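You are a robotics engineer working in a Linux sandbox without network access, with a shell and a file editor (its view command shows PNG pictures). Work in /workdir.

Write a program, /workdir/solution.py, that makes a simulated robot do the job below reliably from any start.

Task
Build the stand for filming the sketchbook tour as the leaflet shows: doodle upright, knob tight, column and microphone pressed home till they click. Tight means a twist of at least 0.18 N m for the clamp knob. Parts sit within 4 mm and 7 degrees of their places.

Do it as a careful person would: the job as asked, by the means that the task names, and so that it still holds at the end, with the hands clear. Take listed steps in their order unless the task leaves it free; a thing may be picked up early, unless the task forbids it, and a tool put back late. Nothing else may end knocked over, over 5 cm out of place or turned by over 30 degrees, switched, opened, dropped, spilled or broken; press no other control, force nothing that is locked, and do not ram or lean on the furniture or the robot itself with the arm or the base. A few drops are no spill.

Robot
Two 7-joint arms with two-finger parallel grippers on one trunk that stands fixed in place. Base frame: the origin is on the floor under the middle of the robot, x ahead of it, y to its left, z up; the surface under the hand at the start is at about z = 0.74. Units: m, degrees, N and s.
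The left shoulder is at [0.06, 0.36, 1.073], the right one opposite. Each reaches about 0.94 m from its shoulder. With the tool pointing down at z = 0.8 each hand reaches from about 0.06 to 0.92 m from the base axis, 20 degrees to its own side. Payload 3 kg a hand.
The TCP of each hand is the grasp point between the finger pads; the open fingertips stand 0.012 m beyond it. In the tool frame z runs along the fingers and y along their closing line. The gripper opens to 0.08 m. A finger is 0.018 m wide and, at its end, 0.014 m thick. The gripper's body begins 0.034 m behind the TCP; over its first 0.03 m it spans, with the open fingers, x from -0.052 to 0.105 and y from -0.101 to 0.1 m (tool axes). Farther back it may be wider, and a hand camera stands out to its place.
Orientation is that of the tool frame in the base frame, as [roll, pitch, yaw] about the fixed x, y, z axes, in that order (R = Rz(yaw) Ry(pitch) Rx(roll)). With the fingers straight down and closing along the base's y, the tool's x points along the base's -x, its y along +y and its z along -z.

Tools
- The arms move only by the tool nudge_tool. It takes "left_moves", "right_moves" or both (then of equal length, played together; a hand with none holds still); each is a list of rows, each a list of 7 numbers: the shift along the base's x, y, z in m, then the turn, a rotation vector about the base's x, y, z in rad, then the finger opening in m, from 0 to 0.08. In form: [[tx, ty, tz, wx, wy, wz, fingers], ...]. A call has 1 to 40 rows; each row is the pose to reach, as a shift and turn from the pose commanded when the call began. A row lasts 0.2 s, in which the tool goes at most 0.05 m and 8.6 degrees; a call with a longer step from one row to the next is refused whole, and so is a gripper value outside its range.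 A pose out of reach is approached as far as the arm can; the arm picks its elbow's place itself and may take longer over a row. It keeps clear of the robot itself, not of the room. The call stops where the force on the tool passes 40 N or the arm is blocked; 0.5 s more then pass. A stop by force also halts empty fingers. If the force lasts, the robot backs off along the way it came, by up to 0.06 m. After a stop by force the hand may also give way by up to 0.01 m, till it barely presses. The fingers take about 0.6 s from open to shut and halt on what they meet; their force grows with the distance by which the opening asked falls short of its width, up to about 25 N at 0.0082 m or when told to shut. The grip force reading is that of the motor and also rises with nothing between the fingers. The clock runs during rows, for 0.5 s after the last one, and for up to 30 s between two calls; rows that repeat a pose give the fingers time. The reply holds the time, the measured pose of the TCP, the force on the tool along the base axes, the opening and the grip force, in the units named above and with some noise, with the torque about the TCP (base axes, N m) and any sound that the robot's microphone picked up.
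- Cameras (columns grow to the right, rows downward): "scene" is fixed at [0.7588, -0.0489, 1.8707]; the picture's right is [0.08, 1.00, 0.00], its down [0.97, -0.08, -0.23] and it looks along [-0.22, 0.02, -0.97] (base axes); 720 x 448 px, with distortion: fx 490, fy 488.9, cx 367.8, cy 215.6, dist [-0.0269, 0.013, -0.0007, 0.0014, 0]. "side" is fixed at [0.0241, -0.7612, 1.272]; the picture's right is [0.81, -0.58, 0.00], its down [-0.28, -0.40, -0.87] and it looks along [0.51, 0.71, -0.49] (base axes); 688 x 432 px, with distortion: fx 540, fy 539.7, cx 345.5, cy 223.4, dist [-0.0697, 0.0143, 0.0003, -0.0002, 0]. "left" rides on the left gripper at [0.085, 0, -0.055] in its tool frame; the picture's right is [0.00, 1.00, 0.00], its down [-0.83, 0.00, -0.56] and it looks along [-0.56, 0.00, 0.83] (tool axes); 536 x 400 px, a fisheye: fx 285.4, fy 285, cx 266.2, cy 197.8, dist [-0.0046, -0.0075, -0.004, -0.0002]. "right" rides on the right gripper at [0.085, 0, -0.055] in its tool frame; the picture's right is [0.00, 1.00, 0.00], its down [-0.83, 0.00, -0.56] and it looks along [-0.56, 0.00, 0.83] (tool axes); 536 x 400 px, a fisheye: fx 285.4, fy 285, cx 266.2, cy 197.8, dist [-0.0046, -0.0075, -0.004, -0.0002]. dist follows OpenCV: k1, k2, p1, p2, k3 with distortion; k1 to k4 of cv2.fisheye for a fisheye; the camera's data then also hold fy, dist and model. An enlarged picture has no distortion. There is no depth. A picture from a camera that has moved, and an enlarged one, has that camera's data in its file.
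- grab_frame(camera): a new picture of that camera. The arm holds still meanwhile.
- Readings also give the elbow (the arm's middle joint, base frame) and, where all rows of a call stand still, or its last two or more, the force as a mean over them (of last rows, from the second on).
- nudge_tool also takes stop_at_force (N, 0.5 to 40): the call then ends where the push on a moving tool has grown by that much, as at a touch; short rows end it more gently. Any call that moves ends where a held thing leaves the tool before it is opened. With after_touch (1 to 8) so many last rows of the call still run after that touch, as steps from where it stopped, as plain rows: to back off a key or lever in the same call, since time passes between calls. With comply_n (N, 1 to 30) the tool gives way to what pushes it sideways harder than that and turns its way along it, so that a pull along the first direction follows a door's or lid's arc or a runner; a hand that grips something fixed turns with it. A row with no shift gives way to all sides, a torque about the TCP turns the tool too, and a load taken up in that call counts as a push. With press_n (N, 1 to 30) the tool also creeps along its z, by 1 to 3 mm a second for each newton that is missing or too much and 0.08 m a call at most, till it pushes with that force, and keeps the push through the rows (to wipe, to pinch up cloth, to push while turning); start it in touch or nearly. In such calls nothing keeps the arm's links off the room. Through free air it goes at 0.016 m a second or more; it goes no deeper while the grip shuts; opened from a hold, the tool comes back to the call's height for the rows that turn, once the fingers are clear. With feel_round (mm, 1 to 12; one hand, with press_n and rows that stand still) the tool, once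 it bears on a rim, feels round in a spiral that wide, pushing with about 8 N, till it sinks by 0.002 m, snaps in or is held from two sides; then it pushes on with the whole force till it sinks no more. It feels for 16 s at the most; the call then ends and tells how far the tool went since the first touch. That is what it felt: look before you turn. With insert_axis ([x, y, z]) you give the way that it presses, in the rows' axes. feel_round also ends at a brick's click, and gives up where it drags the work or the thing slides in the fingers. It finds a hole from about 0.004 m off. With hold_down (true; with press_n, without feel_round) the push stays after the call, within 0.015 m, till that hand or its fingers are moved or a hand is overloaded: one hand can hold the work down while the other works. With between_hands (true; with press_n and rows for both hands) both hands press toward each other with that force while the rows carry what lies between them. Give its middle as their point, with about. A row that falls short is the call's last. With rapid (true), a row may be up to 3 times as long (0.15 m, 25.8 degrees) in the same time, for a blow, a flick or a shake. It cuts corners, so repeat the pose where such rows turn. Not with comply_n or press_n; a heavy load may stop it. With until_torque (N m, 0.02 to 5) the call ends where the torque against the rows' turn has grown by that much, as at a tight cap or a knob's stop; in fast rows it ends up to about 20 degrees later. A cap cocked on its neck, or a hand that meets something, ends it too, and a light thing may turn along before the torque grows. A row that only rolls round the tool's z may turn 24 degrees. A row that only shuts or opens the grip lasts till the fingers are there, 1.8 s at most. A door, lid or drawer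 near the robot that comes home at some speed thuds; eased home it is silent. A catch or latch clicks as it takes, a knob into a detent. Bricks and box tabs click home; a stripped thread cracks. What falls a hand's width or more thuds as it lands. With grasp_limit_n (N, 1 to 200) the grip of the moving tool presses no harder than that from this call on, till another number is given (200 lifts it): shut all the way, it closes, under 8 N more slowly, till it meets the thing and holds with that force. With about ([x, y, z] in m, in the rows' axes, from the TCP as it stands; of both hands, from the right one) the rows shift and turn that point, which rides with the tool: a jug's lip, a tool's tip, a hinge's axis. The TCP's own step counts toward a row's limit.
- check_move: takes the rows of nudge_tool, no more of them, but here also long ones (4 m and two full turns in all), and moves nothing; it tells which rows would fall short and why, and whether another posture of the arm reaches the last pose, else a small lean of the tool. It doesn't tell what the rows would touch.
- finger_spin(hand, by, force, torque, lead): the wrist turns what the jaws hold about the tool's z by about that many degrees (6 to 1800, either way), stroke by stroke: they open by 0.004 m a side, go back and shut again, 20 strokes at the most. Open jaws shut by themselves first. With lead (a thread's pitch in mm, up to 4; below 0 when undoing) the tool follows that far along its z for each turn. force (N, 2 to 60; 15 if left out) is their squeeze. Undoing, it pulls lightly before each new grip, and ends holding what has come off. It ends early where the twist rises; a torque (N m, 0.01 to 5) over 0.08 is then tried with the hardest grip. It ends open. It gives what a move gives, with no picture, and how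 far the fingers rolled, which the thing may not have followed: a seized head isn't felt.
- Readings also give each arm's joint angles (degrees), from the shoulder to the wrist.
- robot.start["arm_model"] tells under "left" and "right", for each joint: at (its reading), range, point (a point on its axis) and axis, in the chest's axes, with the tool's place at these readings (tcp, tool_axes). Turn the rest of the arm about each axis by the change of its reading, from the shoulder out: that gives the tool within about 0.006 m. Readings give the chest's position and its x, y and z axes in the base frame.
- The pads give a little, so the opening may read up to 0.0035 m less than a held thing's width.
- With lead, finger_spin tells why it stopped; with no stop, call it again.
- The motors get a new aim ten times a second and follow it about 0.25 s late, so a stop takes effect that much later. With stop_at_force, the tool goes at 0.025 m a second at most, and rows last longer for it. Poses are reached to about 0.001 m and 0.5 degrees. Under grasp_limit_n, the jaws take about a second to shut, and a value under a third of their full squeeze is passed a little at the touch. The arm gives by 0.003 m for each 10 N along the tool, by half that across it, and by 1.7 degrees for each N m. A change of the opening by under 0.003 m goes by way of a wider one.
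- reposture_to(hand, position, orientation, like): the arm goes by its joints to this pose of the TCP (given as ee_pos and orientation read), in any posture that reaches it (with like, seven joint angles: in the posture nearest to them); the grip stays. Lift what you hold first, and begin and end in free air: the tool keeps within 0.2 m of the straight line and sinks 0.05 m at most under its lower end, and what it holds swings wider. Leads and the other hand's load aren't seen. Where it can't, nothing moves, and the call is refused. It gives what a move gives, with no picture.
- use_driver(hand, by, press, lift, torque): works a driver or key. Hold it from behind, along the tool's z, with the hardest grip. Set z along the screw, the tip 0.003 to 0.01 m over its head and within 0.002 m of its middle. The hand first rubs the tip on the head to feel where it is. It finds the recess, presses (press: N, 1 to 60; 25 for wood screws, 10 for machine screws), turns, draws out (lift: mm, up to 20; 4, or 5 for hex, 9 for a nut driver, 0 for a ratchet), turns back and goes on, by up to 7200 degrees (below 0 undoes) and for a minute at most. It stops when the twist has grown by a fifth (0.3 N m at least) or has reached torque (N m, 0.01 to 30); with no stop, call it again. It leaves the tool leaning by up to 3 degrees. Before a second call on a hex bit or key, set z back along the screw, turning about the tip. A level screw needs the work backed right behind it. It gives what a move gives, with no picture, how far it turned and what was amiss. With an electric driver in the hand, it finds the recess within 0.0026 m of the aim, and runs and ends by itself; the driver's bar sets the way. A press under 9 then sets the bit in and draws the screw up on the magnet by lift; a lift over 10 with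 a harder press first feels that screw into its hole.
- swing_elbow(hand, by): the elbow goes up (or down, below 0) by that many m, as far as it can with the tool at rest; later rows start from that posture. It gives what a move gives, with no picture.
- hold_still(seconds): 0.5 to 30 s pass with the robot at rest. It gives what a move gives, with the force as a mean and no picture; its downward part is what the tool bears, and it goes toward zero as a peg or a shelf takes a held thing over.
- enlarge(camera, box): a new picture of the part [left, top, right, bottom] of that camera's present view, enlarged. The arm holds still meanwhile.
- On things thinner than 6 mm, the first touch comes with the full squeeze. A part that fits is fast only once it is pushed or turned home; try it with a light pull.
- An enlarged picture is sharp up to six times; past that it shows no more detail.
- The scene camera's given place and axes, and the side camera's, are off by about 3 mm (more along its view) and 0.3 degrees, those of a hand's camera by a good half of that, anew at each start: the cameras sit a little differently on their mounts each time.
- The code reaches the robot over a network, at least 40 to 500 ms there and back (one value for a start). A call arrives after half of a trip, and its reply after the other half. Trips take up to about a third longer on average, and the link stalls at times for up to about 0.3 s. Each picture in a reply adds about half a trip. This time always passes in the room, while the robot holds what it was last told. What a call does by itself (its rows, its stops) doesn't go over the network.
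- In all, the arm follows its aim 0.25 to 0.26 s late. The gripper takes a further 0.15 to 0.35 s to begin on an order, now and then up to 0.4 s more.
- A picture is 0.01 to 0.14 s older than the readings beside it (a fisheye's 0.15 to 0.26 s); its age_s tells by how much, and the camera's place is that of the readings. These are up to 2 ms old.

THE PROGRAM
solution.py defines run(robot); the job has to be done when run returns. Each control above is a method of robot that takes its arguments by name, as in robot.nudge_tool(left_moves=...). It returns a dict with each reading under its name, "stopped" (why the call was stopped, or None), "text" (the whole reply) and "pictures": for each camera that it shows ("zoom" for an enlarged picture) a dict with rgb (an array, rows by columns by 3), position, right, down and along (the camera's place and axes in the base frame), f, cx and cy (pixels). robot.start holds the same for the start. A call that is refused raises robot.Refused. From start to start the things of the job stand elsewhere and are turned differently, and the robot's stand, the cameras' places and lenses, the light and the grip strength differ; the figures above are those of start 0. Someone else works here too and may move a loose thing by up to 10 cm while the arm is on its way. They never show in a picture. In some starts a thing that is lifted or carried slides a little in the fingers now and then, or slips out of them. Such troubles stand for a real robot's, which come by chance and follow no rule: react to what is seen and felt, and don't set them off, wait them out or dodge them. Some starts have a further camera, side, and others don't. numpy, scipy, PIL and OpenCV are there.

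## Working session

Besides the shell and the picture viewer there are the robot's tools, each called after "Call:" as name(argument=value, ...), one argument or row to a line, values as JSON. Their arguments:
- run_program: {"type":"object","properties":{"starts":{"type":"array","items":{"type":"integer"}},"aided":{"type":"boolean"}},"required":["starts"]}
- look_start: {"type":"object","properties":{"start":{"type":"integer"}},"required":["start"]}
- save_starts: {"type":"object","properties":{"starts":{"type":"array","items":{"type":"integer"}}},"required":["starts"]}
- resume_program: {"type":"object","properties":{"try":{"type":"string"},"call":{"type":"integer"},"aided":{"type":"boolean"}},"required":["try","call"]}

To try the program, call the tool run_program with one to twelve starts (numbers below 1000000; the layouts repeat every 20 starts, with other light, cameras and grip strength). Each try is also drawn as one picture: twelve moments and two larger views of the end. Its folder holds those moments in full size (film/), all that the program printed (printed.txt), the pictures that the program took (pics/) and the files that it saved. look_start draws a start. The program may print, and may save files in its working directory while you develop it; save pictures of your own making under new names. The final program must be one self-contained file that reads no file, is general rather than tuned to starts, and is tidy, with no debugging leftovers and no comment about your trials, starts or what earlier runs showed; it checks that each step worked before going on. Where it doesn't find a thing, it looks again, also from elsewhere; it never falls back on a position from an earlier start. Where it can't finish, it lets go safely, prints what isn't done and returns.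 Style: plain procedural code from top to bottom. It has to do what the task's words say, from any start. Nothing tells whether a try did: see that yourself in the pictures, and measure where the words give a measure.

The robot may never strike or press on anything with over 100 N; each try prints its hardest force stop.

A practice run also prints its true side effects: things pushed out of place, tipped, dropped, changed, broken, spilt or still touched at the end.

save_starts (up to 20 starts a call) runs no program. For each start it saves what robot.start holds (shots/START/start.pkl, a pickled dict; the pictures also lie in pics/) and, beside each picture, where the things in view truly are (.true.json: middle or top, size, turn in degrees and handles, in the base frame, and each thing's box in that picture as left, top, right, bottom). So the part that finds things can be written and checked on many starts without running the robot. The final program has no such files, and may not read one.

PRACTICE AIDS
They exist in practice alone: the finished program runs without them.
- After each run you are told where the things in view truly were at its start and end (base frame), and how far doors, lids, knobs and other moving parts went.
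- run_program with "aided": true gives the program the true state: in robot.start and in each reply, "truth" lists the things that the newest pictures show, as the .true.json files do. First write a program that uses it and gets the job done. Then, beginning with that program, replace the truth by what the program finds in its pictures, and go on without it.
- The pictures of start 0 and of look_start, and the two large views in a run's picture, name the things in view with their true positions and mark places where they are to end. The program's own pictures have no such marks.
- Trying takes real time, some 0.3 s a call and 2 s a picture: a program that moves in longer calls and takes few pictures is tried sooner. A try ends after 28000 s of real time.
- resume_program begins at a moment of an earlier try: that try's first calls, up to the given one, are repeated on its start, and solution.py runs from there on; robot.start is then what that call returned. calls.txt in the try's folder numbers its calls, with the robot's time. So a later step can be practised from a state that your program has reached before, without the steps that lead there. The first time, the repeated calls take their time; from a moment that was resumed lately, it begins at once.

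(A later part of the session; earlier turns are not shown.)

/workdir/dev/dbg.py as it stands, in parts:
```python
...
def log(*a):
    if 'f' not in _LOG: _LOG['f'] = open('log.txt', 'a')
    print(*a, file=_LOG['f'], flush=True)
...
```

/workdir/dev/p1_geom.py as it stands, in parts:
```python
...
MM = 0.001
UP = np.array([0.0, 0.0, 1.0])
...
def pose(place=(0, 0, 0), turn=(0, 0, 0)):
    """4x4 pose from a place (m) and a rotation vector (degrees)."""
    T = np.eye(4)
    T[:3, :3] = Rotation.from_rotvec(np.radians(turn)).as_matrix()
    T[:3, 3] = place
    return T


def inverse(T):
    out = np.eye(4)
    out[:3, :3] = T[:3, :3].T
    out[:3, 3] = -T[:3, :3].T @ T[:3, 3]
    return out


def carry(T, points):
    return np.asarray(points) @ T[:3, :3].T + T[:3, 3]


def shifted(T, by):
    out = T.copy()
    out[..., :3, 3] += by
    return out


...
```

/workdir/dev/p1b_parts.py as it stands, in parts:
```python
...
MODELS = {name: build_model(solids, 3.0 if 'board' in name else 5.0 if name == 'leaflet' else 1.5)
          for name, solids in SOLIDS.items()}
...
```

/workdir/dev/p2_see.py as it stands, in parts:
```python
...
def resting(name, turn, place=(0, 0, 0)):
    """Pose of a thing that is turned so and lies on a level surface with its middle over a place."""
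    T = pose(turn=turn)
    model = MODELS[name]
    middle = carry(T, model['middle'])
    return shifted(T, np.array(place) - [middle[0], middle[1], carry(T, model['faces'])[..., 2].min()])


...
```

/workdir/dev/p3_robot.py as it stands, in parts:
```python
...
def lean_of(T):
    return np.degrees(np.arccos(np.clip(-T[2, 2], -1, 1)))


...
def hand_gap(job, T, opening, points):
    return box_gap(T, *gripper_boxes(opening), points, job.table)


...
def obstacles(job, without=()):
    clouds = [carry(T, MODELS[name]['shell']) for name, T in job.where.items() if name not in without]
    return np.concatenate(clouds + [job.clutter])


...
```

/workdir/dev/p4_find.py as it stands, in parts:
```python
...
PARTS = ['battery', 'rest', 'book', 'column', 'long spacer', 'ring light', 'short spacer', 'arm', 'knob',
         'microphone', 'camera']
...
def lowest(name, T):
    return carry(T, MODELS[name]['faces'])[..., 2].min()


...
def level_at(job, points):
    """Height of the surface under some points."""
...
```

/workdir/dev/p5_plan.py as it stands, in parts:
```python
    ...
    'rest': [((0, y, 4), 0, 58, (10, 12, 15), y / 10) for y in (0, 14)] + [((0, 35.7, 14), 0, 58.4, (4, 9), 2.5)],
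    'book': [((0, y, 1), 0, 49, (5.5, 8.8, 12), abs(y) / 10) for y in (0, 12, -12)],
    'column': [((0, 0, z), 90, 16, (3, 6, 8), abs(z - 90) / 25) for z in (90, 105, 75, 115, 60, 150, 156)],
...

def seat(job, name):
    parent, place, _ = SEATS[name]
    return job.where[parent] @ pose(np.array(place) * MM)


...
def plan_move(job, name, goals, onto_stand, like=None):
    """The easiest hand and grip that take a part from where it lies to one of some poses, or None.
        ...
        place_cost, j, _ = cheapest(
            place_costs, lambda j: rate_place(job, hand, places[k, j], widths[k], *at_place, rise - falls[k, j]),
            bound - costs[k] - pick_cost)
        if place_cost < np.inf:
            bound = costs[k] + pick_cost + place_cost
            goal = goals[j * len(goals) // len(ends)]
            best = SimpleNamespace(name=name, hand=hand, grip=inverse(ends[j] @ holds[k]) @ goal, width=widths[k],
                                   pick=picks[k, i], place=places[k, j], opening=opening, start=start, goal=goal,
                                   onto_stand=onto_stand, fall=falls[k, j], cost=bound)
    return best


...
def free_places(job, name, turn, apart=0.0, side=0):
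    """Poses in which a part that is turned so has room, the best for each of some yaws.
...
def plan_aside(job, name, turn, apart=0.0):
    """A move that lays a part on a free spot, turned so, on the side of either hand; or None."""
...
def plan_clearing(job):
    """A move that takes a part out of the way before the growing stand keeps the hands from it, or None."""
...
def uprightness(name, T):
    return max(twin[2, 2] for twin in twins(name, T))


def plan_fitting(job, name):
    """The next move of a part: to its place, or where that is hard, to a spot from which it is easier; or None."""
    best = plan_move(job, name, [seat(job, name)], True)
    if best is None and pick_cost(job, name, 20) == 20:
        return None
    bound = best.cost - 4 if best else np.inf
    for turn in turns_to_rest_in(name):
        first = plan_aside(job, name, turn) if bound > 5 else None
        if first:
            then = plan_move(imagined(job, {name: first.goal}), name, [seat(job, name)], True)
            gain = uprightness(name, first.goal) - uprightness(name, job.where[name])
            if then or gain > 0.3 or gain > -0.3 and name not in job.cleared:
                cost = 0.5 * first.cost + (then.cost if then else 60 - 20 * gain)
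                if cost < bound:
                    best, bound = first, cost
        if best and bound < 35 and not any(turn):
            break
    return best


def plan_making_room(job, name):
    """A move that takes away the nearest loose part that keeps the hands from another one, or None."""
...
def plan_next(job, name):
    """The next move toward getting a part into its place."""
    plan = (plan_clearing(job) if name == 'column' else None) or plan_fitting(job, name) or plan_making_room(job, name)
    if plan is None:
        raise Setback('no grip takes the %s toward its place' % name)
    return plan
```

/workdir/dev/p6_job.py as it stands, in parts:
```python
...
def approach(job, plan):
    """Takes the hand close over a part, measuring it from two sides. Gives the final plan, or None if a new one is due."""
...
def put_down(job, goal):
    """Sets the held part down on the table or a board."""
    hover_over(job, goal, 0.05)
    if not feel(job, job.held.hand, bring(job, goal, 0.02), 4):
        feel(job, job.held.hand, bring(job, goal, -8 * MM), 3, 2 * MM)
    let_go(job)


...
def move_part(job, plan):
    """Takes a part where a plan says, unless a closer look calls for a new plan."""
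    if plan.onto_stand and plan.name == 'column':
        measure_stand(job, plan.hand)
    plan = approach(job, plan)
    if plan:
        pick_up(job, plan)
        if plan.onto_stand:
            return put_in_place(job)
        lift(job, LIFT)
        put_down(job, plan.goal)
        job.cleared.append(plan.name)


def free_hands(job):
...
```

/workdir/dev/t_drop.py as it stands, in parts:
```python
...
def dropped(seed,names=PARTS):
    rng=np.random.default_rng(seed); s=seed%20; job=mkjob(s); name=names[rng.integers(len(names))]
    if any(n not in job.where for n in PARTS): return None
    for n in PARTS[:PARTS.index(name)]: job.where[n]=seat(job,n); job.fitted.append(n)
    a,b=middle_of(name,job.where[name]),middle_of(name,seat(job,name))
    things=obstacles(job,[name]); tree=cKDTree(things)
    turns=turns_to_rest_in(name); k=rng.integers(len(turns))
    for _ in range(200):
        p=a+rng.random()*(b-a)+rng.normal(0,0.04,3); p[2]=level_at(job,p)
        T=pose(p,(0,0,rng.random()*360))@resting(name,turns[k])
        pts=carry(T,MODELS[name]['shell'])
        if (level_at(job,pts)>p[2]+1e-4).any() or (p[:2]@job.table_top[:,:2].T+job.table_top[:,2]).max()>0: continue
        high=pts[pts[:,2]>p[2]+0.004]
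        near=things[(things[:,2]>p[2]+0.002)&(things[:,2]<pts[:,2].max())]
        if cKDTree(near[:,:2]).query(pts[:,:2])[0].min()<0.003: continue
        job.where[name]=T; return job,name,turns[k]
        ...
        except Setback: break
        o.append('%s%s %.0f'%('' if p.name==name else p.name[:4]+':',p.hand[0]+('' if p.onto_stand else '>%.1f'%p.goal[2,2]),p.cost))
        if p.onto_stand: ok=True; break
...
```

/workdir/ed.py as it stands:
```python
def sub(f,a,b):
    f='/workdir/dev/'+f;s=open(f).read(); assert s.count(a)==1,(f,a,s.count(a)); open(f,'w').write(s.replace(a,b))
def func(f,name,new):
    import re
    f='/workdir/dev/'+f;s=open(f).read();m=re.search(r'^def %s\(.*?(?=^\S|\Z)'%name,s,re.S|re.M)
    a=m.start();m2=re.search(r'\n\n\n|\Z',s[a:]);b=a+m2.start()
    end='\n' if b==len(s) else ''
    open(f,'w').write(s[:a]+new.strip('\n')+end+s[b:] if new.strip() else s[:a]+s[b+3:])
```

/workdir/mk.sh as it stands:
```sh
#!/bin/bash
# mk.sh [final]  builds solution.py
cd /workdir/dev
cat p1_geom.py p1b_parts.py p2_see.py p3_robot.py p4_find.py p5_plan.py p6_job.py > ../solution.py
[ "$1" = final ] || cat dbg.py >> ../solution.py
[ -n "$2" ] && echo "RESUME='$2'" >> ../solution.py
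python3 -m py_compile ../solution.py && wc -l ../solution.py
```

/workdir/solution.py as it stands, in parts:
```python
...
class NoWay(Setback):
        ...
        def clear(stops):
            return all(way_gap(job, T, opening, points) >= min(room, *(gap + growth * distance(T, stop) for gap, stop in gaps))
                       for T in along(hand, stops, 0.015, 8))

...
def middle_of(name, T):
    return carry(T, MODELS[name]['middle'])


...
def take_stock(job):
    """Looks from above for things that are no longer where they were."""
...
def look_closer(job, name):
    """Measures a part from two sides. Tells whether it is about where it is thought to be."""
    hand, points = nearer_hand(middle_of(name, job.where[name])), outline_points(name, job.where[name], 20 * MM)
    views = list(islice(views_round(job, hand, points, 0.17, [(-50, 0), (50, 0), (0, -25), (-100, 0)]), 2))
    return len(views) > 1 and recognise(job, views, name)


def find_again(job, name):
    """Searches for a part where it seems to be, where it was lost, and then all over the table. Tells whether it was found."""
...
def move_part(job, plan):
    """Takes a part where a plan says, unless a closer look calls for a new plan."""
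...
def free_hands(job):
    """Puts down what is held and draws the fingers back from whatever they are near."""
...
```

```bash
cd /workdir; grep -h 'slipped' runs/0[12]*_start*/printed.txt | sort | uniq -c | sort -rn; ls -d runs/01[3-9]*_start* runs/02*_start* | wc -l; cat dev/t_plan.py; (OMP_NUM_THREADS=1 timeout 500 python3 dev/t_drop.py 0 40 battery,knob > /tmp/d1.txt &  OMP_NUM_THREADS=1 timeout 500 python3 dev/t_drop.py 0 40 'camera,microphone,long spacer,short spacer' > /tmp/d2.txt; wait); cat /tmp/d1.txt /tmp/d2.txt
```

```text
      6 Setback: the ring light slipped out of the fingers
      6 Setback: the rest slipped out of the fingers
      6 Setback: the long spacer slipped out of the fingers
      6 Setback: the battery slipped out of the fingers
      6 Setback: the arm slipped out of the fingers
      4 Setback: the camera slipped out of the fingers
      3 Setback: the short spacer slipped out of the fingers
      1 Setback: the book slipped out of the fingers
95
exec(open('/workdir/dev/off.py').read())
for f in ('p3_robot','p4_find','p5_plan'): exec(open(f'/workdir/dev/{f}.py').read())
np.set_printoptions(suppress=True,precision=1,linewidth=200)
def mkjob(s):
    st=pickle.load(open(f'/workdir/shots/{s}/start.pkl','rb'))
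    job=SimpleNamespace(arms={h:read_arm(st,h) for h in HANDS},readings=st,table=0.74,fitted=['base'],held=None,clutter=np.zeros((0,3)),shunned=[],cleared=[])
    job.where={n:true_pose(s,n,MODELS) for n in MODELS if true_pose(s,n,MODELS) is not None}
    P=np.concatenate([carry(T,MODELS[n]['shell']) for n,T in job.where.items() if n!='leaflet'])[:,:2];job.table_top=ConvexHull(np.vstack([P,[[P[:,0].min(),-0.9],[0.9,-0.9]]])).equations
    if 'leaflet' in job.where: job.where['leaflet']=job.where['leaflet']@pose(MODELS['leaflet']['middle']*[1,1,0])
    else: job.where["leaflet"]=job.where["base"]@pose((0.28,0,0))
    return job
if __name__=='__main__':
  for s in map(int,sys.argv[1:]):
    job=mkjob(s);o=[]
    for n in PARTS:
        while n=='column':
            t=time.time();p=plan_clearing(job);o.append('CLEAR %s %.0fs'%(p and (p.name,round(p.cost,1)),time.time()-t))
            if not p: break
            job.where[p.name]=p.goal;job.cleared.append(p.name)
        for _ in range(3):
            t=time.time()
            try: p=plan_fitting(job,n) if n in job.where else None
            except Setback: p=None
            if not p or p.cost>3.5 or time.time()-t>3 or not p.onto_stand or p.fall or _: o.append('%s:'%n[:5]+('%s%s %.1f z%.0f,x%.0f ln%.0f f%.0f'%('' if p.onto_stand else 'ASIDE ',p.hand[0],p.cost,inverse(p.grip)[2,3]/MM,inverse(p.grip)[0,3]/MM,lean_of(p.pick),p.fall/MM) if p else 'NONE' if n in job.where else '?')+' %.0fs'%(time.time()-t))
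            if not p or p.onto_stand: break
            job.where[n]=p.goal
        job.where[n]=seat(job,n);job.fitted.append(n)
    print(s,' | '.join(o),flush=True)
0 FAIL knob (90, 0, 0) [-117. -187.   22.] l>0.0 1 4s
1 FAIL battery (90, 0, 0) [-88. -23.  29.] r>0.0 2 | knob:r>1.0 1 6s
2 ok   knob (0, 0, 0) [-104. -357.   15.] r 1 0s
3 ok   knob (0, 0, 0) [ 145. -178.    9.] r 3 0s
4 FAIL knob (180, 0, 0) [-94. -15.  23.]  31s
5 FAIL knob (180, 0, 0) [-129.  -73.    9.] l>-1.0 1 4s
6 FAIL battery (90, 0, 0) [-203.   11.   15.] r>0.0 6 | arm:r>1.0 1 | rest:r>1.0 0 | knob:r>1.0 0 29s
7 FAIL knob (90, 0, 0) [-179. -320.   22.] r>0.0 0 4s
8 FAIL knob (0, 0, 0) [ 18. -17.  23.]  49s
9 FAIL battery (90, 0, 0) [-57.  94.  29.] r>0.0 3 | book:r>1.0 2 7s
10 FAIL knob (180, 0, 0) [  32. -123.    9.] r>-1.0 3 10s
11 ok   battery (0, 0, 0) [143.  44.  10.] r 3 0s
12 ok   knob (0, 0, 0) [-53. -83.  23.] r>1.0 5 | r 1 26s
13 FAIL knob (180, 0, 0) [ 30. -22.  23.]  52s
14 FAIL battery (90, 0, 0) [-140.  -22.   15.] r>0.0 2 | arm:r>1.0 0 5s
15 FAIL knob (180, 0, 0) [-16. -99.  23.] l>-1.0 4 23s
16 FAIL knob (90, 0, 0) [  54. -215.   22.] r>0.0 1 4s
17 FAIL knob (180, 0, 0) [ -61. -186.   15.] l>-1.0 1 4s
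18 FAIL knob (90, 0, 0) [  57. -177.   22.] l>0.0 1 4s
19 FAIL knob (90, 0, 0) [-135. -206.   22.] r>0.0 0 5s
20 ok   knob (0, 0, 0) [ -51. -201.   15.] r 1 0s
21 FAIL battery (90, 0, 0) [-131.  -14.   15.] r>0.0 4 | knob:r>1.0 1 7s
22 FAIL knob (90, 0, 0) [-102. -373.   22.] r>0.0 0 3s
23 FAIL battery (90, 0, 0) [-64. 188.  21.] r>0.0 4 9s
24 ok   battery (0, 0, 0) [-53.  10.  24.] r 1 0s
25 ok   knob (0, 0, 0) [46. 88. 23.] l>1.0 3 | l 1 13s
26 FAIL knob (90, 0, 0) [ -20. -291.   22.] r>0.0 0 4s
27 FAIL battery (90, 0, 0) [-80.  48.  29.] r>0.0 2 | arm:r>1.0 1 | book:r>1.0 3 12s
28 FAIL knob (180, 0, 0) [ 212. -189.    9.]  0s
29 FAIL knob (0, 0, 0) [ 29. -11.  23.]  54s
30 ok   battery (0, 0, 0) [50. 58. 24.] r 1 0s
31 FAIL knob (180, 0, 0) [ 213. -371.    9.] r>-1.0 2 5s
32 ok   knob (0, 0, 0) [ -49. -168.   15.] r 1 0s
33 FAIL knob (90, 0, 0) [ -43. -315.   22.] l>0.0 1 4s
34 ok   battery (0, 0, 0) [132. -11.  10.] r 3 1s
35 ok   battery (0, 0, 0) [-2. 99. 24.] l 1 0s
36 ok   battery (0, 0, 0) [-62. -19.  24.] r 1 0s
37 FAIL battery (90, 0, 0) [25. 67. 29.] r>0.0 3 | rest:r>1.0 0 7s
38 ok   battery (0, 0, 0) [-113.  253.   16.] l 3 1s
39 FAIL knob (90, 0, 0) [ -57. -212.   22.] r>0.0 1 4s
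0 FAIL short spacer (90, 0, 0) [25.  6. 27.]  142s
1 ok   microphone (84, 0, 0) [-113. -141.   10.] r 8 0s
2 ok   short spacer (0, 0, 0) [ 144. -111.   17.] r 5 1s
3 ok   short spacer (0, 0, 0) [-80. -65.  32.] l 5 4s
4 ok   long spacer (90, 0, 0) [40. 52. 27.] l 8 1s
5 ok   long spacer (90, 0, 0) [ 108. -118.   13.] l 8 0s
6 ok   microphone (84, 0, 0) [-18. -92.  25.] l>0.1 11 | r 6 128s
7 ok   short spacer (90, 0, 0) [-140.  -15.   13.] l 8 2s
8 ok   long spacer (0, 0, 0) [ -30. -207.   36.] r 8 0s
9 ok   microphone (84, 0, 0) [-219.  -96.   10.] l 7 0s
10 ok   short spacer (90, 0, 0) [-28. -88.  27.] r 7 2s
11 ok   camera (0, 0, 0) [-97.  77.  33.] r 5 2s
12 ok   long spacer (0, 0, 0) [   0. -154.   36.] r 11 1s
13 ok   short spacer (90, 0, 0) [  19. -206.   19.] r 9 2s
14 ok   camera (0, 90, 0) [-212.   65.   20.] r 8 1s
15 ok   short spacer (90, 0, 0) [  74. -181.   19.] l 8 2s
16 FAIL long spacer (90, 0, 0) [150. -73.  13.]  5s
17 ok   long spacer (90, 0, 0) [91. 73. 27.] l 9 2s
18 ok   short spacer (0, 0, 0) [ 114. -171.   17.] r 3 0s
19 ok   long spacer (0, 0, 0) [-138.  -27.   30.] r 7 0s
20 ok   short spacer (0, 0, 0) [-131. -100.   17.] r 3 0s
21 ok   microphone (84, 0, 0) [ -41. -140.   10.] r 9 1s
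22 FAIL short spacer (0, 0, 0) [129. -36.  17.]  27s
23 ok   camera (0, 90, 0) [-84.  95.  34.] l>0.0 4 | l 8 25s
24 ok   microphone (0, 0, 0) [  87. -119.   21.] r 1 0s
25 ok   long spacer (0, 0, 0) [49. 88. 44.] l 10 2s
26 ok   short spacer (0, 0, 0) [ 113. -208.   17.] r 2 0s
27 ok   camera (0, 90, 0) [-217.   44.   20.] r 9 2s
28 ok   long spacer (90, 0, 0) [-114. -265.   19.] r 8 1s
29 ok   short spacer (0, 0, 0) [-28. -90.  32.] r 4 2s
30 ok   camera (32, 0, 0) [-142.   22.   22.] r>1.0 10 | r 1 8s
31 ok   long spacer (90, 0, 0) [-164.  -48.   13.] r 7 0s
32 ok   short spacer (0, 0, 0) [-74. -65.  32.] l 5 4s
33 ok   short spacer (0, 0, 0) [  35. -206.   23.] l 3 0s
34 ok   camera (0, 0, 0) [49. 56. 33.] r>1.0 10 | r 1 11s
35 ok   camera (0, 51, 0) [-149.    1.   20.] l>0.6 2 | r 3 15s
36 ok   microphone (0, 0, 0) [  7. -89.  35.] r 3 5s
37 ok   camera (0, 90, 0) [-132.   25.   20.] r 7 1s
38 ok   camera (0, 51, 0) [-136.   82.   20.] l 6 1s
39 ok   short spacer (90, 0, 0) [-99. -29.  27.] l 10 20s
```

```bash
cd /workdir; PYTHONPATH=. python3 - <<'E'
from ed import *
sub('p5_plan.py','''

def seat(job, name):''','''
# For parts that no grip can turn upright in one go: a turn in which one rests, and a tilt from which it sinks into that.
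TILTS = {'battery': [((0, 0, 0), (35, 0, 0)), ((0, 0, 0), (0, 45, 0))],
         'rest': [((0, 0, 0), (65, 0, 0))],
         'book': [((0, 0, 0), (65, 0, 0))],
         'ring light': [((0, 0, 0), (0, -65, 0))],
         'arm': [((0, 0, 0), (0, -65, 0))],
         'knob': [((0, 0, 0), (30, 0, 0)), ((90, 0, 0), (17, 0, 0))]}


def seat(job, name):''')
sub('p5_plan.py','''onto_stand=onto_stand, fall=falls[k, j], cost=bound)''','''onto_stand=onto_stand, fall=falls[k, j], landing=None, cost=bound)''')
sub('p5_plan.py','''def plan_fitting(job, name):''','''def plan_tipping(job, name):
    """A move that sets a part that lies the wrong way up on an edge, from where it sinks over; or None."""
    corners = MODELS[name]['faces'].reshape(-1, 3)
    for gap, (turn, tilt) in product((0, 0.015, 0.035), TILTS.get(name, [])):
        tilted = pose(turn=turn) @ pose(turn=tilt)
        if tilted[2, 2] > uprightness(name, job.where[name]) + 0.2:
            edge = corners[np.argmin(carry(tilted, corners)[:, 2])]
            hinge = pose(edge) @ pose(turn=tilt) @ pose(-edge)
            goals = [shifted(T @ hinge, gap * UP) for side in (1, -1) for T in free_places(job, name, turn, 0.2, side)]
            plan = plan_move(job, name, goals, False) if goals else None
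            if plan:
                plan.landing = shifted(plan.goal, -gap * UP) @ inverse(hinge)
                return plan
    return None


def plan_fitting(job, name):''')
sub('p5_plan.py','''    plan = (plan_clearing(job) if name == 'column' else None) or plan_fitting(job, name) or plan_making_room(job, name)
''','''    plan = plan_clearing(job) if name == 'column' else plan_tipping(job, name)
    plan = plan or plan_fitting(job, name) or plan_making_room(job, name)
''')
sub('p6_job.py','''    plan = approach(job, plan)
    if plan:''','''    landing, plan = plan.landing, approach(job, plan)
    if plan:''')
sub('p6_job.py','''        put_down(job, plan.goal)
        job.cleared''','''        put_down(job, plan.goal)
        if landing is not None:
            job.where[plan.name] = landing
        job.cleared''')
s=open('dev/t_drop.py').read()
s=s.replace("job.where[p.name]=p.goal;","job.where[p.name]=p.goal if p.landing is None else p.landing;").replace("'>%.1f'%p.goal[2,2]),p.cost))","'>%.1f'%p.goal[2,2]+('' if p.landing is None else ' TIP gap%.0f ln%.0f/%.0f'%((lowest(name,p.goal)-lowest(name,p.landing))/MM,lean_of(p.pick),lean_of(p.place)))),p.cost))").replace("k=rng.integers(len(turns))","k=rng.integers(len(turns)) if len(_a)<4 else rng.integers(1,len(turns))")
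open('dev/t_drop.py','w').write(s)
E
(OMP_NUM_THREADS=1 timeout 550 python3 dev/t_drop.py 0 24 battery,knob f > /tmp/d1.txt &  OMP_NUM_THREADS=1 timeout 550 python3 dev/t_drop.py 0 24 'rest,book,ring light,arm' f > /tmp/d2.txt; wait); cat /tmp/d1.txt /tmp/d2.txt
```

```text
0 ok   knob (180, 0, 0) [-117. -187.   15.] r>-0.3 TIP gap15 ln15/58 6 | r>0.9 TIP gap0 ln18/46 4 | r 1 6s
1 ok   battery (90, 0, 0) [-88. -23.  29.] r>0.8 TIP gap1 ln30/25 5 | r 1 1s
2 ok   knob (90, 0, 0) [-104. -357.   22.] r>0.9 TIP gap0 ln31/31 5 | r 1 0s
3 ok   knob (90, 0, 0) [ 145. -178.   16.] r>0.0 8 | l>0.9 TIP gap0 ln31/31 5 | l 1 7s
4 FAIL knob (180, 0, 0) [-94. -15.  23.]  75s
5 ok   knob (180, 0, 0) [-129.  -73.    9.] r>-0.3 TIP gap15 ln15/58 7 | r>0.9 TIP gap0 ln18/46 5 | r 1 3s
6 ok   battery (90, 0, 0) [-203.   11.   15.] r>0.8 TIP gap1 ln45/10 8 | r 1 3s
7 ok   knob (180, 0, 0) [-145. -255.   15.] r>-0.3 TIP gap15 ln15/58 6 | r>0.9 TIP gap0 ln18/46 5 | r 1 5s
8 FAIL knob (90, 0, 0) [ 18. -17.  30.]  54s
9 ok   battery (90, 0, 0) [-57.  94.  29.] r>0.8 TIP gap1 ln30/25 5 | r 1 1s
10 ok   knob (180, 0, 0) [  32. -123.    9.] r>-0.3 TIP gap15 ln15/58 6 | r>0.9 TIP gap0 ln31/31 3 | r 0 3s
11 ok   battery (90, 0, 0) [143.  44.  15.] r>0.0 6 | r>0.8 TIP gap1 ln30/25 5 | r 1 11s
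12 ok   knob (90, 0, 0) [-53. -83.  30.] r>0.9 TIP gap0 ln31/31 5 | r 1 1s
13 FAIL knob (180, 0, 0) [ 30. -22.  23.]  99s
14 ok   battery (90, 0, 0) [-140.  -22.   15.] r>0.8 TIP gap1 ln0/55 6 | r 0 1s
15 ok   knob (180, 0, 0) [-16. -99.  23.] r>-0.3 TIP gap0 ln30/44 6 | r>0.9 TIP gap0 ln31/31 4 | l 1 8s
16 ok   knob (180, 0, 0) [  54. -215.   15.] r>-0.3 TIP gap15 ln15/58 7 | r>0.9 TIP gap0 ln31/31 5 | r 1 5s
17 ok   knob (180, 0, 0) [ -61. -186.   15.] r>-0.3 TIP gap15 ln15/58 6 | r>0.9 TIP gap0 ln18/46 4 | r 1 6s
18 ok   knob (90, 0, 0) [  57. -177.   22.] r>0.9 TIP gap0 ln18/46 5 | l 1 1s
19 ok   knob (90, 0, 0) [-135. -206.   22.] r>0.9 TIP gap0 ln31/31 5 | r 0 0s
20 ok   knob (90, 0, 0) [ -51. -201.   22.] l>0.9 TIP gap0 ln18/46 5 | l 1 1s
21 ok   battery (90, 0, 0) [-131.  -14.   15.] r>0.8 TIP gap1 ln15/40 6 | r 0 2s
22 ok   knob (90, 0, 0) [-102. -373.   22.] l>0.9 TIP gap0 ln31/31 7 | l 1 0s
23 ok   battery (90, 0, 0) [-64. 188.  21.] l>0.8 TIP gap1 ln30/25 5 | l 1 1s
0 ok   arm (179.8, 0, 8.6) [ 175. -186.    7.] r>-1.0 7 | r>0.4 TIP gap0 ln25/85 10 | r 3 5s
1 FAIL book (180, 0, 0) [ -84. -230.    9.] r>-1.0 1 | knob:r>1.0 0 | arm:r>1.0 5 11s
2 ok   arm (179.8, 0, 8.6) [ -25. -262.   13.] l>0.4 TIP gap0 ln25/85 11 | l 3 1s
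3 ok   arm (179.8, 0, 8.6) [  84. -273.   13.] r>0.4 TIP gap0 ln25/85 10 | r 2 1s
4 ok   ring light (179.9, 0, 6.5) [-120.  285.   13.] r>0.4 TIP gap3 ln26/85 10 | r 5 1s
5 ok   ring light (179.9, 0, 6.5) [-91. 326.  13.] l>0.4 TIP gap3 ln41/70 12 | l 3 1s
6 FAIL book (180, 0, 0) [-168. -248.    9.] r>-1.0 2 | arm:r>1.0 1 8s
7 ok   arm (179.8, 0, 8.6) [   2. -179.   13.] r>0.4 TIP gap0 ln25/85 11 | r 2 1s
8 ok   ring light (179.9, 0, 6.5) [-134.  279.   13.] l>0.4 TIP gap3 ln26/85 9 | l 4 1s
9 FAIL book (180, 0, 0) [-181. -200.    9.] r>-1.0 17 | arm:r>1.0 2 13s
10 ok   arm (179.8, 0, 8.6) [  18. -255.   13.] r>0.4 TIP gap0 ln40/70 13 | r 1 1s
11 ok   rest (180, 0, 0) [ -90. -229.   16.] r>0.4 TIP gap35 ln45/70 9 | r 0 3s
12 ok   ring light (179.9, 0, 6.5) [-175.  333.   13.] l>0.4 TIP gap3 ln26/85 9 | l 7 1s
13 ok   arm (179.8, 0, 8.6) [  46. -190.   13.] r>0.4 TIP gap15 ln25/85 15 | r 3 2s
14 ok   rest (180, 0, 0) [-96. -95.  24.] r>0.4 TIP gap0 ln60/55 12 | r 0 1s
15 ok   arm (179.8, 0, 8.6) [   2. -200.   13.] l>0.4 TIP gap0 ln25/85 11 | l 2 1s
16 ok   ring light (179.9, 0, 6.5) [-61. 318.  13.] l>0.4 TIP gap3 ln27/85 14 | l 4 1s
17 ok   ring light (179.9, 0, 6.5) [-182.  296.   13.] l>0.4 TIP gap3 ln26/85 9 | l 6 1s
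18 ok   arm (179.8, 0, 8.6) [  73. -254.   13.] r>0.4 TIP gap0 ln25/85 10 | l 2 1s
19 ok   ring light (179.9, 0, 6.5) [-44. 273.  13.] l>0.4 TIP gap3 ln26/85 10 | l 4 1s
20 ok   arm (179.8, 0, 8.6) [ 171. -246.    7.] r>0.4 TIP gap0 ln25/85 10 | r 3 1s
21 FAIL book (180, 0, 0) [-158. -225.    9.] r>-1.0 2 | knob:r>1.0 0 8s
22 ok   arm (179.8, 0, 8.6) [   2. -317.   13.] r>0.4 TIP gap0 ln25/85 11 | r 2 1s
23 ok   rest (180, 0, 0) [-72. -99.  24.] r>0.4 TIP gap0 ln60/55 11 | r 1 0s
```

```bash
cd /workdir; PYTHONPATH=. python3 - <<'E'
from ed import *
sub('p5_plan.py',"""'rest': [((0, 0, 0), (65, 0, 0))],
         'book': [((0, 0, 0), (65, 0, 0))],""","""'rest': [((0, 0, 0), (70, 0, 0))],
         'book': [((0, 0, 0), (76, 0, 0)), ((0, 0, 0), (-76, 0, 0))],""")
sub('p5_plan.py',"""abs(y) / 10) for y in (0, 12, -12)],""","""(y / 11) ** 2) for y in (0, 12, -12, 27, -27)],""")
E
cat > dev/spoil.py <<'E'


_build = build
SPOILS = {'battery': [[((90, 0, 0), (-22, 0, 0))]], 'rest': [[((180, 0, 0), (-70, 0, 0))]], 'book': [[((180, 0, 0), (-76, 0, 0)), ((180, 0, 0), (76, 0, 0))]],
          'ring light': [[((179.9, 0, 6.5), (0, 58, 0)), ((179.9, 0, 6.5), (0, 68, 0))]], 'arm': [[((179.8, 0, 8.6), (0, 58, 0)), ((179.8, 0, 8.6), (0, 68, 0))]],
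          'knob': [[((90, 0, 0), (-10, 0, 0))], [((180, 0, 0), (-35, 0, 0))]]}
def plan_spoil(job, name, options):
    corners = MODELS[name]['faces'].reshape(-1, 3)
    for gap, (turn, tilt) in product((0, 0.015, 0.035), options):
        tilted = pose(turn=turn) @ pose(turn=tilt)
        edge = corners[np.argmin(carry(tilted, corners)[:, 2])]
        hinge = pose(edge) @ pose(turn=tilt) @ pose(-edge)
        goals = [shifted(T @ hinge, gap * UP) for side in (1, -1) for T in free_places(job, name, turn, 0.2, side)]
        plan = plan_move(job, name, goals, False) if goals else None
        if plan:
            plan.landing = shifted(plan.goal, -gap * UP) @ inverse(hinge)
            return plan
def build(job):
    for name in SPOIL[int(os.getcwd().split('start')[-1]) % len(SPOIL)]:
        for options in SPOILS[name]:
            for _ in range(4):
                try:
                    plan = plan_spoil(job, name, options) or (_ == 0 and plan_aside(job, name, (0, 0, 0), 0.22))
                    log('##### SPOIL', name, bool(plan))
                    if not plan: break
                    before = job.where[name][2, 2]
                    move_part(job, plan)
                    if abs(job.where[name][2, 2] - before) > 0.3:
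                        ok = look_closer(job, name) or find_again(job, name)
                        print('spoiled', name, ok, name in job.where and round(job.where[name][2, 2], 2)); break
                except Setback as s:
                    print('spoil setback', s); free_hands(job); take_stock(job); find_again(job, name)
        job.last_seen[name] = middle_of(name, job.where[name])
    job.cleared.clear()
    _build(job)
E
OMP_NUM_THREADS=1 timeout 550 python3 dev/t_drop.py 0 8 'rest,book' f; ./mk.sh; cat dev/spoil.py >> solution.py; echo "SPOIL=[['rest','ring light','knob'],['book','arm','battery'],[]]" >> solution.py; python3 -c "print([s%3 for s in (107,84,85,87,88)])"
```

```text
0 FAIL book (180, 0, 0) [-102. -238.    9.] r>-1.0 1 | r>0.2 TIP gap35 ln15/89 18 8s
1 ok   rest (180, 0, 0) [ -87. -261.   16.] r>0.3 TIP gap0 ln30/80 14 | r 0 1s
2 ok   book (180, 0, 0) [ -96. -269.    9.] r>0.2 TIP gap35 ln30/74 15 | l 5 3s
3 ok   book (180, 0, 0) [-103. -288.    9.] r>0.2 TIP gap35 ln30/74 15 | r 5 3s
4 FAIL book (180, 0, 0) [-130. -207.    9.] l>0.2 TIP gap15 ln30/74 20 | ring:r>1.0 4 | colu:r>0.0 5 | came:l>1.0 1 27s
5 FAIL book (180, 0, 0) [-157. -222.    9.] l>0.2 TIP gap15 ln30/74 17 | ring:l>1.0 7 | colu:r>0.0 16 12s
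6 ok   rest (180, 0, 0) [-65.  11.  24.] r>0.3 TIP gap0 ln31/80 15 | r 1 1s
7 ok   book (180, 0, 0) [-109. -267.    9.] r>0.2 TIP gap35 ln30/74 15 | r 4 2s
2450 ../solution.py
[2, 0, 1, 0, 1]
```

```bash
cd /workdir; cat > /tmp/b.py <<'E'
import sys; sys.argv=sys.argv[:1]
exec(open('/workdir/dev/t_drop.py').read().split("if __name__=='__main__':\n  names")[0])
for seed in (0,2,4):
    job,name,turn=dropped(seed,['rest','book'])
    for yaw in (0,90,180):
      for p in [(0.45,-0.62),tuple(job.where['right board'][:2,3])]:
        for n in PARTS:
            if n not in job.fitted and n!='book': job.where.pop(n,None)
        p=np.array([*p,0]);p[2]=level_at(job,p)
        job.where['book']=pose(p,(0,0,yaw))@resting('book',(0,0,0))
        pl=plan_move(job,'book',[seat(job,'book')],True)
        print(seed,yaw,p,pl and (pl.hand,round(pl.cost,1),inverse(pl.grip)[:3,3]/MM,round(lean_of(pl.pick)), hand_gap(job,pl.pick,0.063,obstacles(job,['book']))/MM))
E
OMP_NUM_THREADS=1 python3 /tmp/b.py; grep -l 'book slipped' runs/*/printed.txt
```

```text
0 0 [ 0.5 -0.6  0.7] None
0 0 [ 0.5 -0.2  0.7] ('right', np.float64(2.2), array([ 0.,  0., 13.]), 0, np.float64(1.1999999999999562))
0 90 [ 0.5 -0.6  0.7] None
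0 90 [ 0.5 -0.2  0.7] ('right', np.float64(3.1), array([ 0.,  0., 13.]), 0, np.float64(1.1999999999999562))
0 180 [ 0.5 -0.6  0.7] None
0 180 [ 0.5 -0.2  0.7] ('right', np.float64(3.9), array([ 0.,  0., 13.]), 0, np.float64(1.1999999999999562))
2 0 [ 0.5 -0.6  0.7] None
2 0 [ 0.6 -0.2  0.7] ('right', np.float64(2.4), array([ 0.,  0., 13.]), 0, np.float64(1.1999999999999562))
2 90 [ 0.5 -0.6  0.7] None
2 90 [ 0.6 -0.2  0.7] ('right', np.float64(3.5), array([ 0.,  0., 13.]), 0, np.float64(1.1999999999999562))
2 180 [ 0.5 -0.6  0.7] None
2 180 [ 0.6 -0.2  0.7] ('right', np.float64(4.0), array([ 0.,  0., 13.]), 0, np.float64(1.1999999999999562))
4 0 [ 0.5 -0.6  0.7] None
4 0 [ 0.5 -0.3  0.7] ('right', np.float64(1.9), array([ 0.,  0., 13.]), 0, np.float64(1.1999999999999562))
4 90 [ 0.5 -0.6  0.7] None
4 90 [ 0.5 -0.3  0.7] ('right', np.float64(3.0), array([ 0.,  0., 13.]), 0, np.float64(1.1999999999999562))
4 180 [ 0.5 -0.6  0.7] None
4 180 [ 0.5 -0.3  0.7] ('right', np.float64(3.4), array([ 0.,  0., 13.]), 0, np.float64(1.1999999999999562))
runs/018_start38/printed.txt
```

```bash
cd /workdir; grep -n -A45 'SETBACK the book slipped' runs/018_start38/log.txt | grep -vE '^[0-9]+-(sight|fit refresh)' | cut -c1-230 | head -50; for r in runs/027_start*; do sed -n '/===== book/,/===== column/p' $r/log.txt | grep -oE ' o 0\.0[0-5][0-9]*' | sort | uniq -c | sort -rn | head -1; done
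```

```text
156:SETBACK the book slipped out of the fingers
157-  #151 t245.5 nudge r 3  [565.5  61.3 838.8  89.6   0.1   0.4] F [-0.5, -0.5, -0.9] o 0.008 q [ 13  41  30 101 -27  46 -34] 
158-  #153 t250.7 nudge r 22  [ 270.3 -619.7 1100.   -29.9    0.2    0.1] F [-0.7, 1.0, 0.4] o 0.008 q [-47 -40  -4 151  -2  69 -19] 
160-fit take_stock column v [None] x1 score 0.50 moved [-0.02  0.05 -0.01] [ 0.21 -1.73 -0.02] err [ 1.5  1.7 -0. ] 0.0s
161-fit take_stock long spacer v [None] x1 score 0.60 moved [0.1  0.01 0.  ] [0.05 0.07 0.5 ] err [1.2 0.5 0.3] 0.0s
162-fit take_stock ring light v [None] x1 score 0.83 moved [ 2.48  1.43 -0.51] [-0.13  0.62 -0.2 ] err [1.4 2.1 1. ] 0.0s
163-fit take_stock short spacer v [None] x1 score 0.72 moved [0.01 0.03 0.02] [-0.01 -0.03  0.07] err [ 0.4 -1.  -0.2] 0.0s
164-fit take_stock arm v [None] x1 score 0.63 moved [ 0.02 -0.13 -0.43] [ 0.06  0.12 -0.01] err [0.4 1.5 2.6] 0.0s
165-fit take_stock knob v [None] x1 score 0.55 moved [ 0.01 -0.07  0.03] [-0.02  0.06 -0.61] err [ 0.2 -0.3  0.3] 0.0s
166-fit take_stock microphone v [None] x1 score 0.64 moved [ 0.   -0.04 -0.07] [-0.59 -0.13 -0.03] err [ 0.6 -0.5  0.3] 0.0s
167-fit take_stock camera v [None] x1 score 0.72 moved [-0.01 -0.02 -0.3 ] [ 0.18 -0.16  0.01] err [1.  1.7 0.4] 0.0s
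168-  #164 t260.9 nudge r 25  [499.8 -60.3 835.   50.1   0.1  -0.1] F [0.6, -0.7, -0.3] o 0.08 q [ -1  25  33 130 -26  32   2] 
169-  #167 t265.2 nudge r 17  [501.8 -43.2 834.9 -50.1   0.   -0. ] F [-0.8, 0.4, -0.8] o 0.08 q [ 21  23  14 128 -11  30  93] 
170-fit recognise book v [165, 168] x4 score 0.45 moved [ 2.08 -0.26 -2.07] [ 1.65 -0.02 -0.92] err [ 2.7  0.3 -2.7] 0.5s
171-fit recognise book v [165, 168] x4 score 0.61 moved [ 1.5   0.45 -0.8 ] [2.42 1.07 0.94] err [ 2.1  1.  -1.4] 0.5s
172-plan book ('left', 'stand', 'cost 5.5', 'tcp', array([-0. , 18. , 11.4]), 'pick', array([-88., -23.,   0.]), 'place', array([-90., -30.,   0.]), 'fall', np.float64(0.0)) 1.5s
173-  #170 t273.7 nudge r 25  [ 268.1 -620.2 1099.8  -30.    -0.    -0.2] F [-0.1, -0.2, -0.3] o 0.08 q [ -9 -51 -35 150 -27  76   4] 
174-  #172 t280.1 nudge l 28  [429.5   6.5 864.8 -87.7 -23.4   0.3] F [0.0, -0.1, -1.0] o 0.0799 q [ 50  13  -5 140  59  20 -98] 
175-fit recognise book v [173] x4 score 0.42 moved [ 2.86 -8.23 -3.43] [ 0.08  0.27 -1.23] err [ 5.  -7.3 -4.8] 0.2s
176-fit recognise book v [173] x4 score 0.48 moved [ 1.02 -3.49 -1.94] [-0.51  0.27  0.33] err [ 3.1 -2.5 -3.4] 0.2s
178-plan book None 0.3s
179-  #175 t287.6 nudge l 28  [ 269.   619.9 1100.4   30.1   -0.2    0.1] F [-0.5, -0.3, -0.1] o 0.0799 q [-20 -45 -26 150 -19  73  -3] 
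180-  #177 t293.3 nudge r 25  [502.7 -62.1 832.1  50.1  -0.1  -0.2] F [-0.2, -0.4, -0.7] o 0.08 q [ 40  21  -5 131   4  28 -19] 
181-  #180 t297.6 nudge r 17  [504.9 -45.5 831.5 -50.    0.2  -0.1] F [-0.1, 0.8, 0.3] o 0.08 q [ 60  25 -23 128  19  30  72] 
182-fit recognise book v [178, 181] x4 score 0.46 moved [-1.46  2.72  3.06] [ 1.03  0.01 -1.72] err [ 1.7  0.2 -0.3] 0.7s
183-fit recognise book v [178, 181] x4 score 0.65 moved [-1.56  3.53  3.  ] [ 0.2  -0.1  -0.46] err [ 1.6  1.  -0.4] 0.6s
184-plan book ('left', 'stand', 'cost 4.4', 'tcp', array([  0. , -10.4,  12.9]), 'pick', array([-88.,  -1.,   1.]), 'place', array([-90.,  -7.,   0.]), 'fall', np.float64(0.0)) 1.5s
185-  #183 t306.5 nudge r 25  [ 268.8 -620.4 1100.6  -30.1   -0.1   -0. ] F [0.0, 0.0, 0.4] o 0.08 q [ 22 -76 -51 146 -49  98  27] 
186-  #184 t309.4 repos r 0 {'position': [0.27, -0.62, 1.1], 'orientation': [-179.99999999999997, 0.0, 150.0], 'like': [-51.090396996717054, -40.40734443252789, -0.008293097699988887, 151.33653982631975, 0.0006711626501193837, 69.
187-  #186 t315.4 nudge l 26  [434.3 -62.9 872.6 -87.9  -1.1   1.5] F [0.4, 0.8, 0.1] o 0.0799 q [ 38  20  11 124  -3  36 -38] 
188-fit recognise book v [187] x4 score 0.36 moved [ 3.38 -3.18 -8.62] [ 0.29 -0.04  0.01] err [ 5.  -2.2 -9. ] 0.3s
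189-fit recognise book v [187] x4 score 0.48 moved [-0.33 -0.17 -1.36] [0.07 0.18 0.4 ] err [ 1.3  0.8 -1.7] 0.3s
191-plan book ('left', 'stand', 'cost 5.5', 'tcp', array([-0. , 18. , 11.4]), 'pick', array([-87., -23.,   1.]), 'place', array([-90., -30.,   0.]), 'fall', np.float64(0.0)) 0.8s
192-  #189 t319.0 nudge l 6  [507.7  -4.6 830.3 -87.4 -23.4   0.4] F [-0.3, 0.1, -0.3] o 0.0631 q [  9  28  29 129  26  14 -78] 
193-fit recognise book v [187, 190] x4 score 0.42 moved [-1.58 -0.08  3.15] [ 2.06  0.13 -1.2 ] err [-0.3  0.8  1.4] 0.4s
194-fit recognise book v [187, 190] x4 score 0.65 moved [-1.32  0.4   1.58] [-0.53 -1.59 -0.73] err [-0.1  1.3 -0.1] 0.3s
195-plan book ('left', 'stand', 'cost 4.3', 'tcp', array([ 0. , 13.6, 12.9]), 'pick', array([-88.,  -1.,   0.]), 'place', array([-90.,  -7.,   0.]), 'fall', np.float64(0.0)) 0.3s
196-  #192 t322.1 nudge l 6  [505.8 -36.7 839.8 -88.2  -1.1   0.1] F [-0.2, -0.2, -0.9] o 0.0631 q [ 38  28   4 118  -2  34 -46] 
197-fit recognise book v [187, 190, 193] x4 score 0.61 moved [ 0.11 -0.54 -0.14] [ 4.88  0.13 -0.11] err [ 0.   0.7 -0.3] 0.7s
198-fit recognise book v [187, 190, 193] x4 score 0.70 moved [ 0.08 -0.25 -0.15] [ 0.14 -0.21  0.04] err [ 0.   1.  -0.3] 0.7s
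199-plan book ('left', 'stand', 'cost 3.4', 'tcp', array([  0., -12.,  13.]), 'pick', array([-88.,   6.,   0.]), 'place', array([-90.,   0.,   0.]), 'fall', np.float64(0.0)) 0.4s
200-  #195 t325.8 nudge l 4  [508.1 -71.8 835.3 -88.1   5.8  -0. ] F [0.2, -0.2, 0.5] o 0.0631 q [ 44  33   1 108  -7  44 -38] 
201-plan book ('left', 'stand', 'cost 3.4', 'tcp', array([  0., -12.,  13.]), 'pick', array([-88.,   6.,   0.]), 'place', array([-90.,   0.,   0.]), 'fall', np.float64(0.0)) 0.7s
      5  o 0.0482
      5  o 0.048
      3  o 0.048
      6  o 0.0477
      5  o 0.0483
     54  o 0.0475
      7  o 0.0482
      6  o 0.0477
```

```bash
cd /workdir; PYTHONPATH=. python3 - <<'E'
from ed import *
sub('p5_plan.py',"49, (5.5, 8.8, 12), (y","49, (5.5, 8.8, 11.5, 12.4, 13.5), (y")
E
OMP_NUM_THREADS=1 python3 /tmp/b.py | head -6; cat > /tmp/sp.sh <<'E'
cd /workdir; ./mk.sh; cat dev/spoil.py >> solution.py; echo "SPOIL=$1" >> solution.py
E
bash /tmp/sp.sh "[['rest','ring light','knob'],['book','arm','battery'],[]]"
```

```text
0 0 [ 0.5 -0.6  0.7] ('right', np.float64(3.2), array([ 0. ,  0. , 13.4]), 0, np.float64(1.0999999999998789))
0 0 [ 0.5 -0.2  0.7] ('right', np.float64(3.0), array([ 0. ,  0. , 13.4]), 0, np.float64(1.5999999999999122))
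0 90 [ 0.5 -0.6  0.7] ('right', np.float64(5.7), array([ 0. ,  0. , 13.4]), 0, np.float64(1.0999999999998789))
0 90 [ 0.5 -0.2  0.7] ('right', np.float64(3.9), array([ 0. ,  0. , 13.4]), 0, np.float64(1.5999999999999122))
0 180 [ 0.5 -0.6  0.7] ('right', np.float64(3.4), array([ 0. ,  0. , 13.4]), 0, np.float64(1.0999999999998789))
0 180 [ 0.5 -0.2  0.7] ('right', np.float64(4.7), array([ 0. ,  0. , 13.4]), 0, np.float64(1.5999999999999122))
2450 ../solution.py
```

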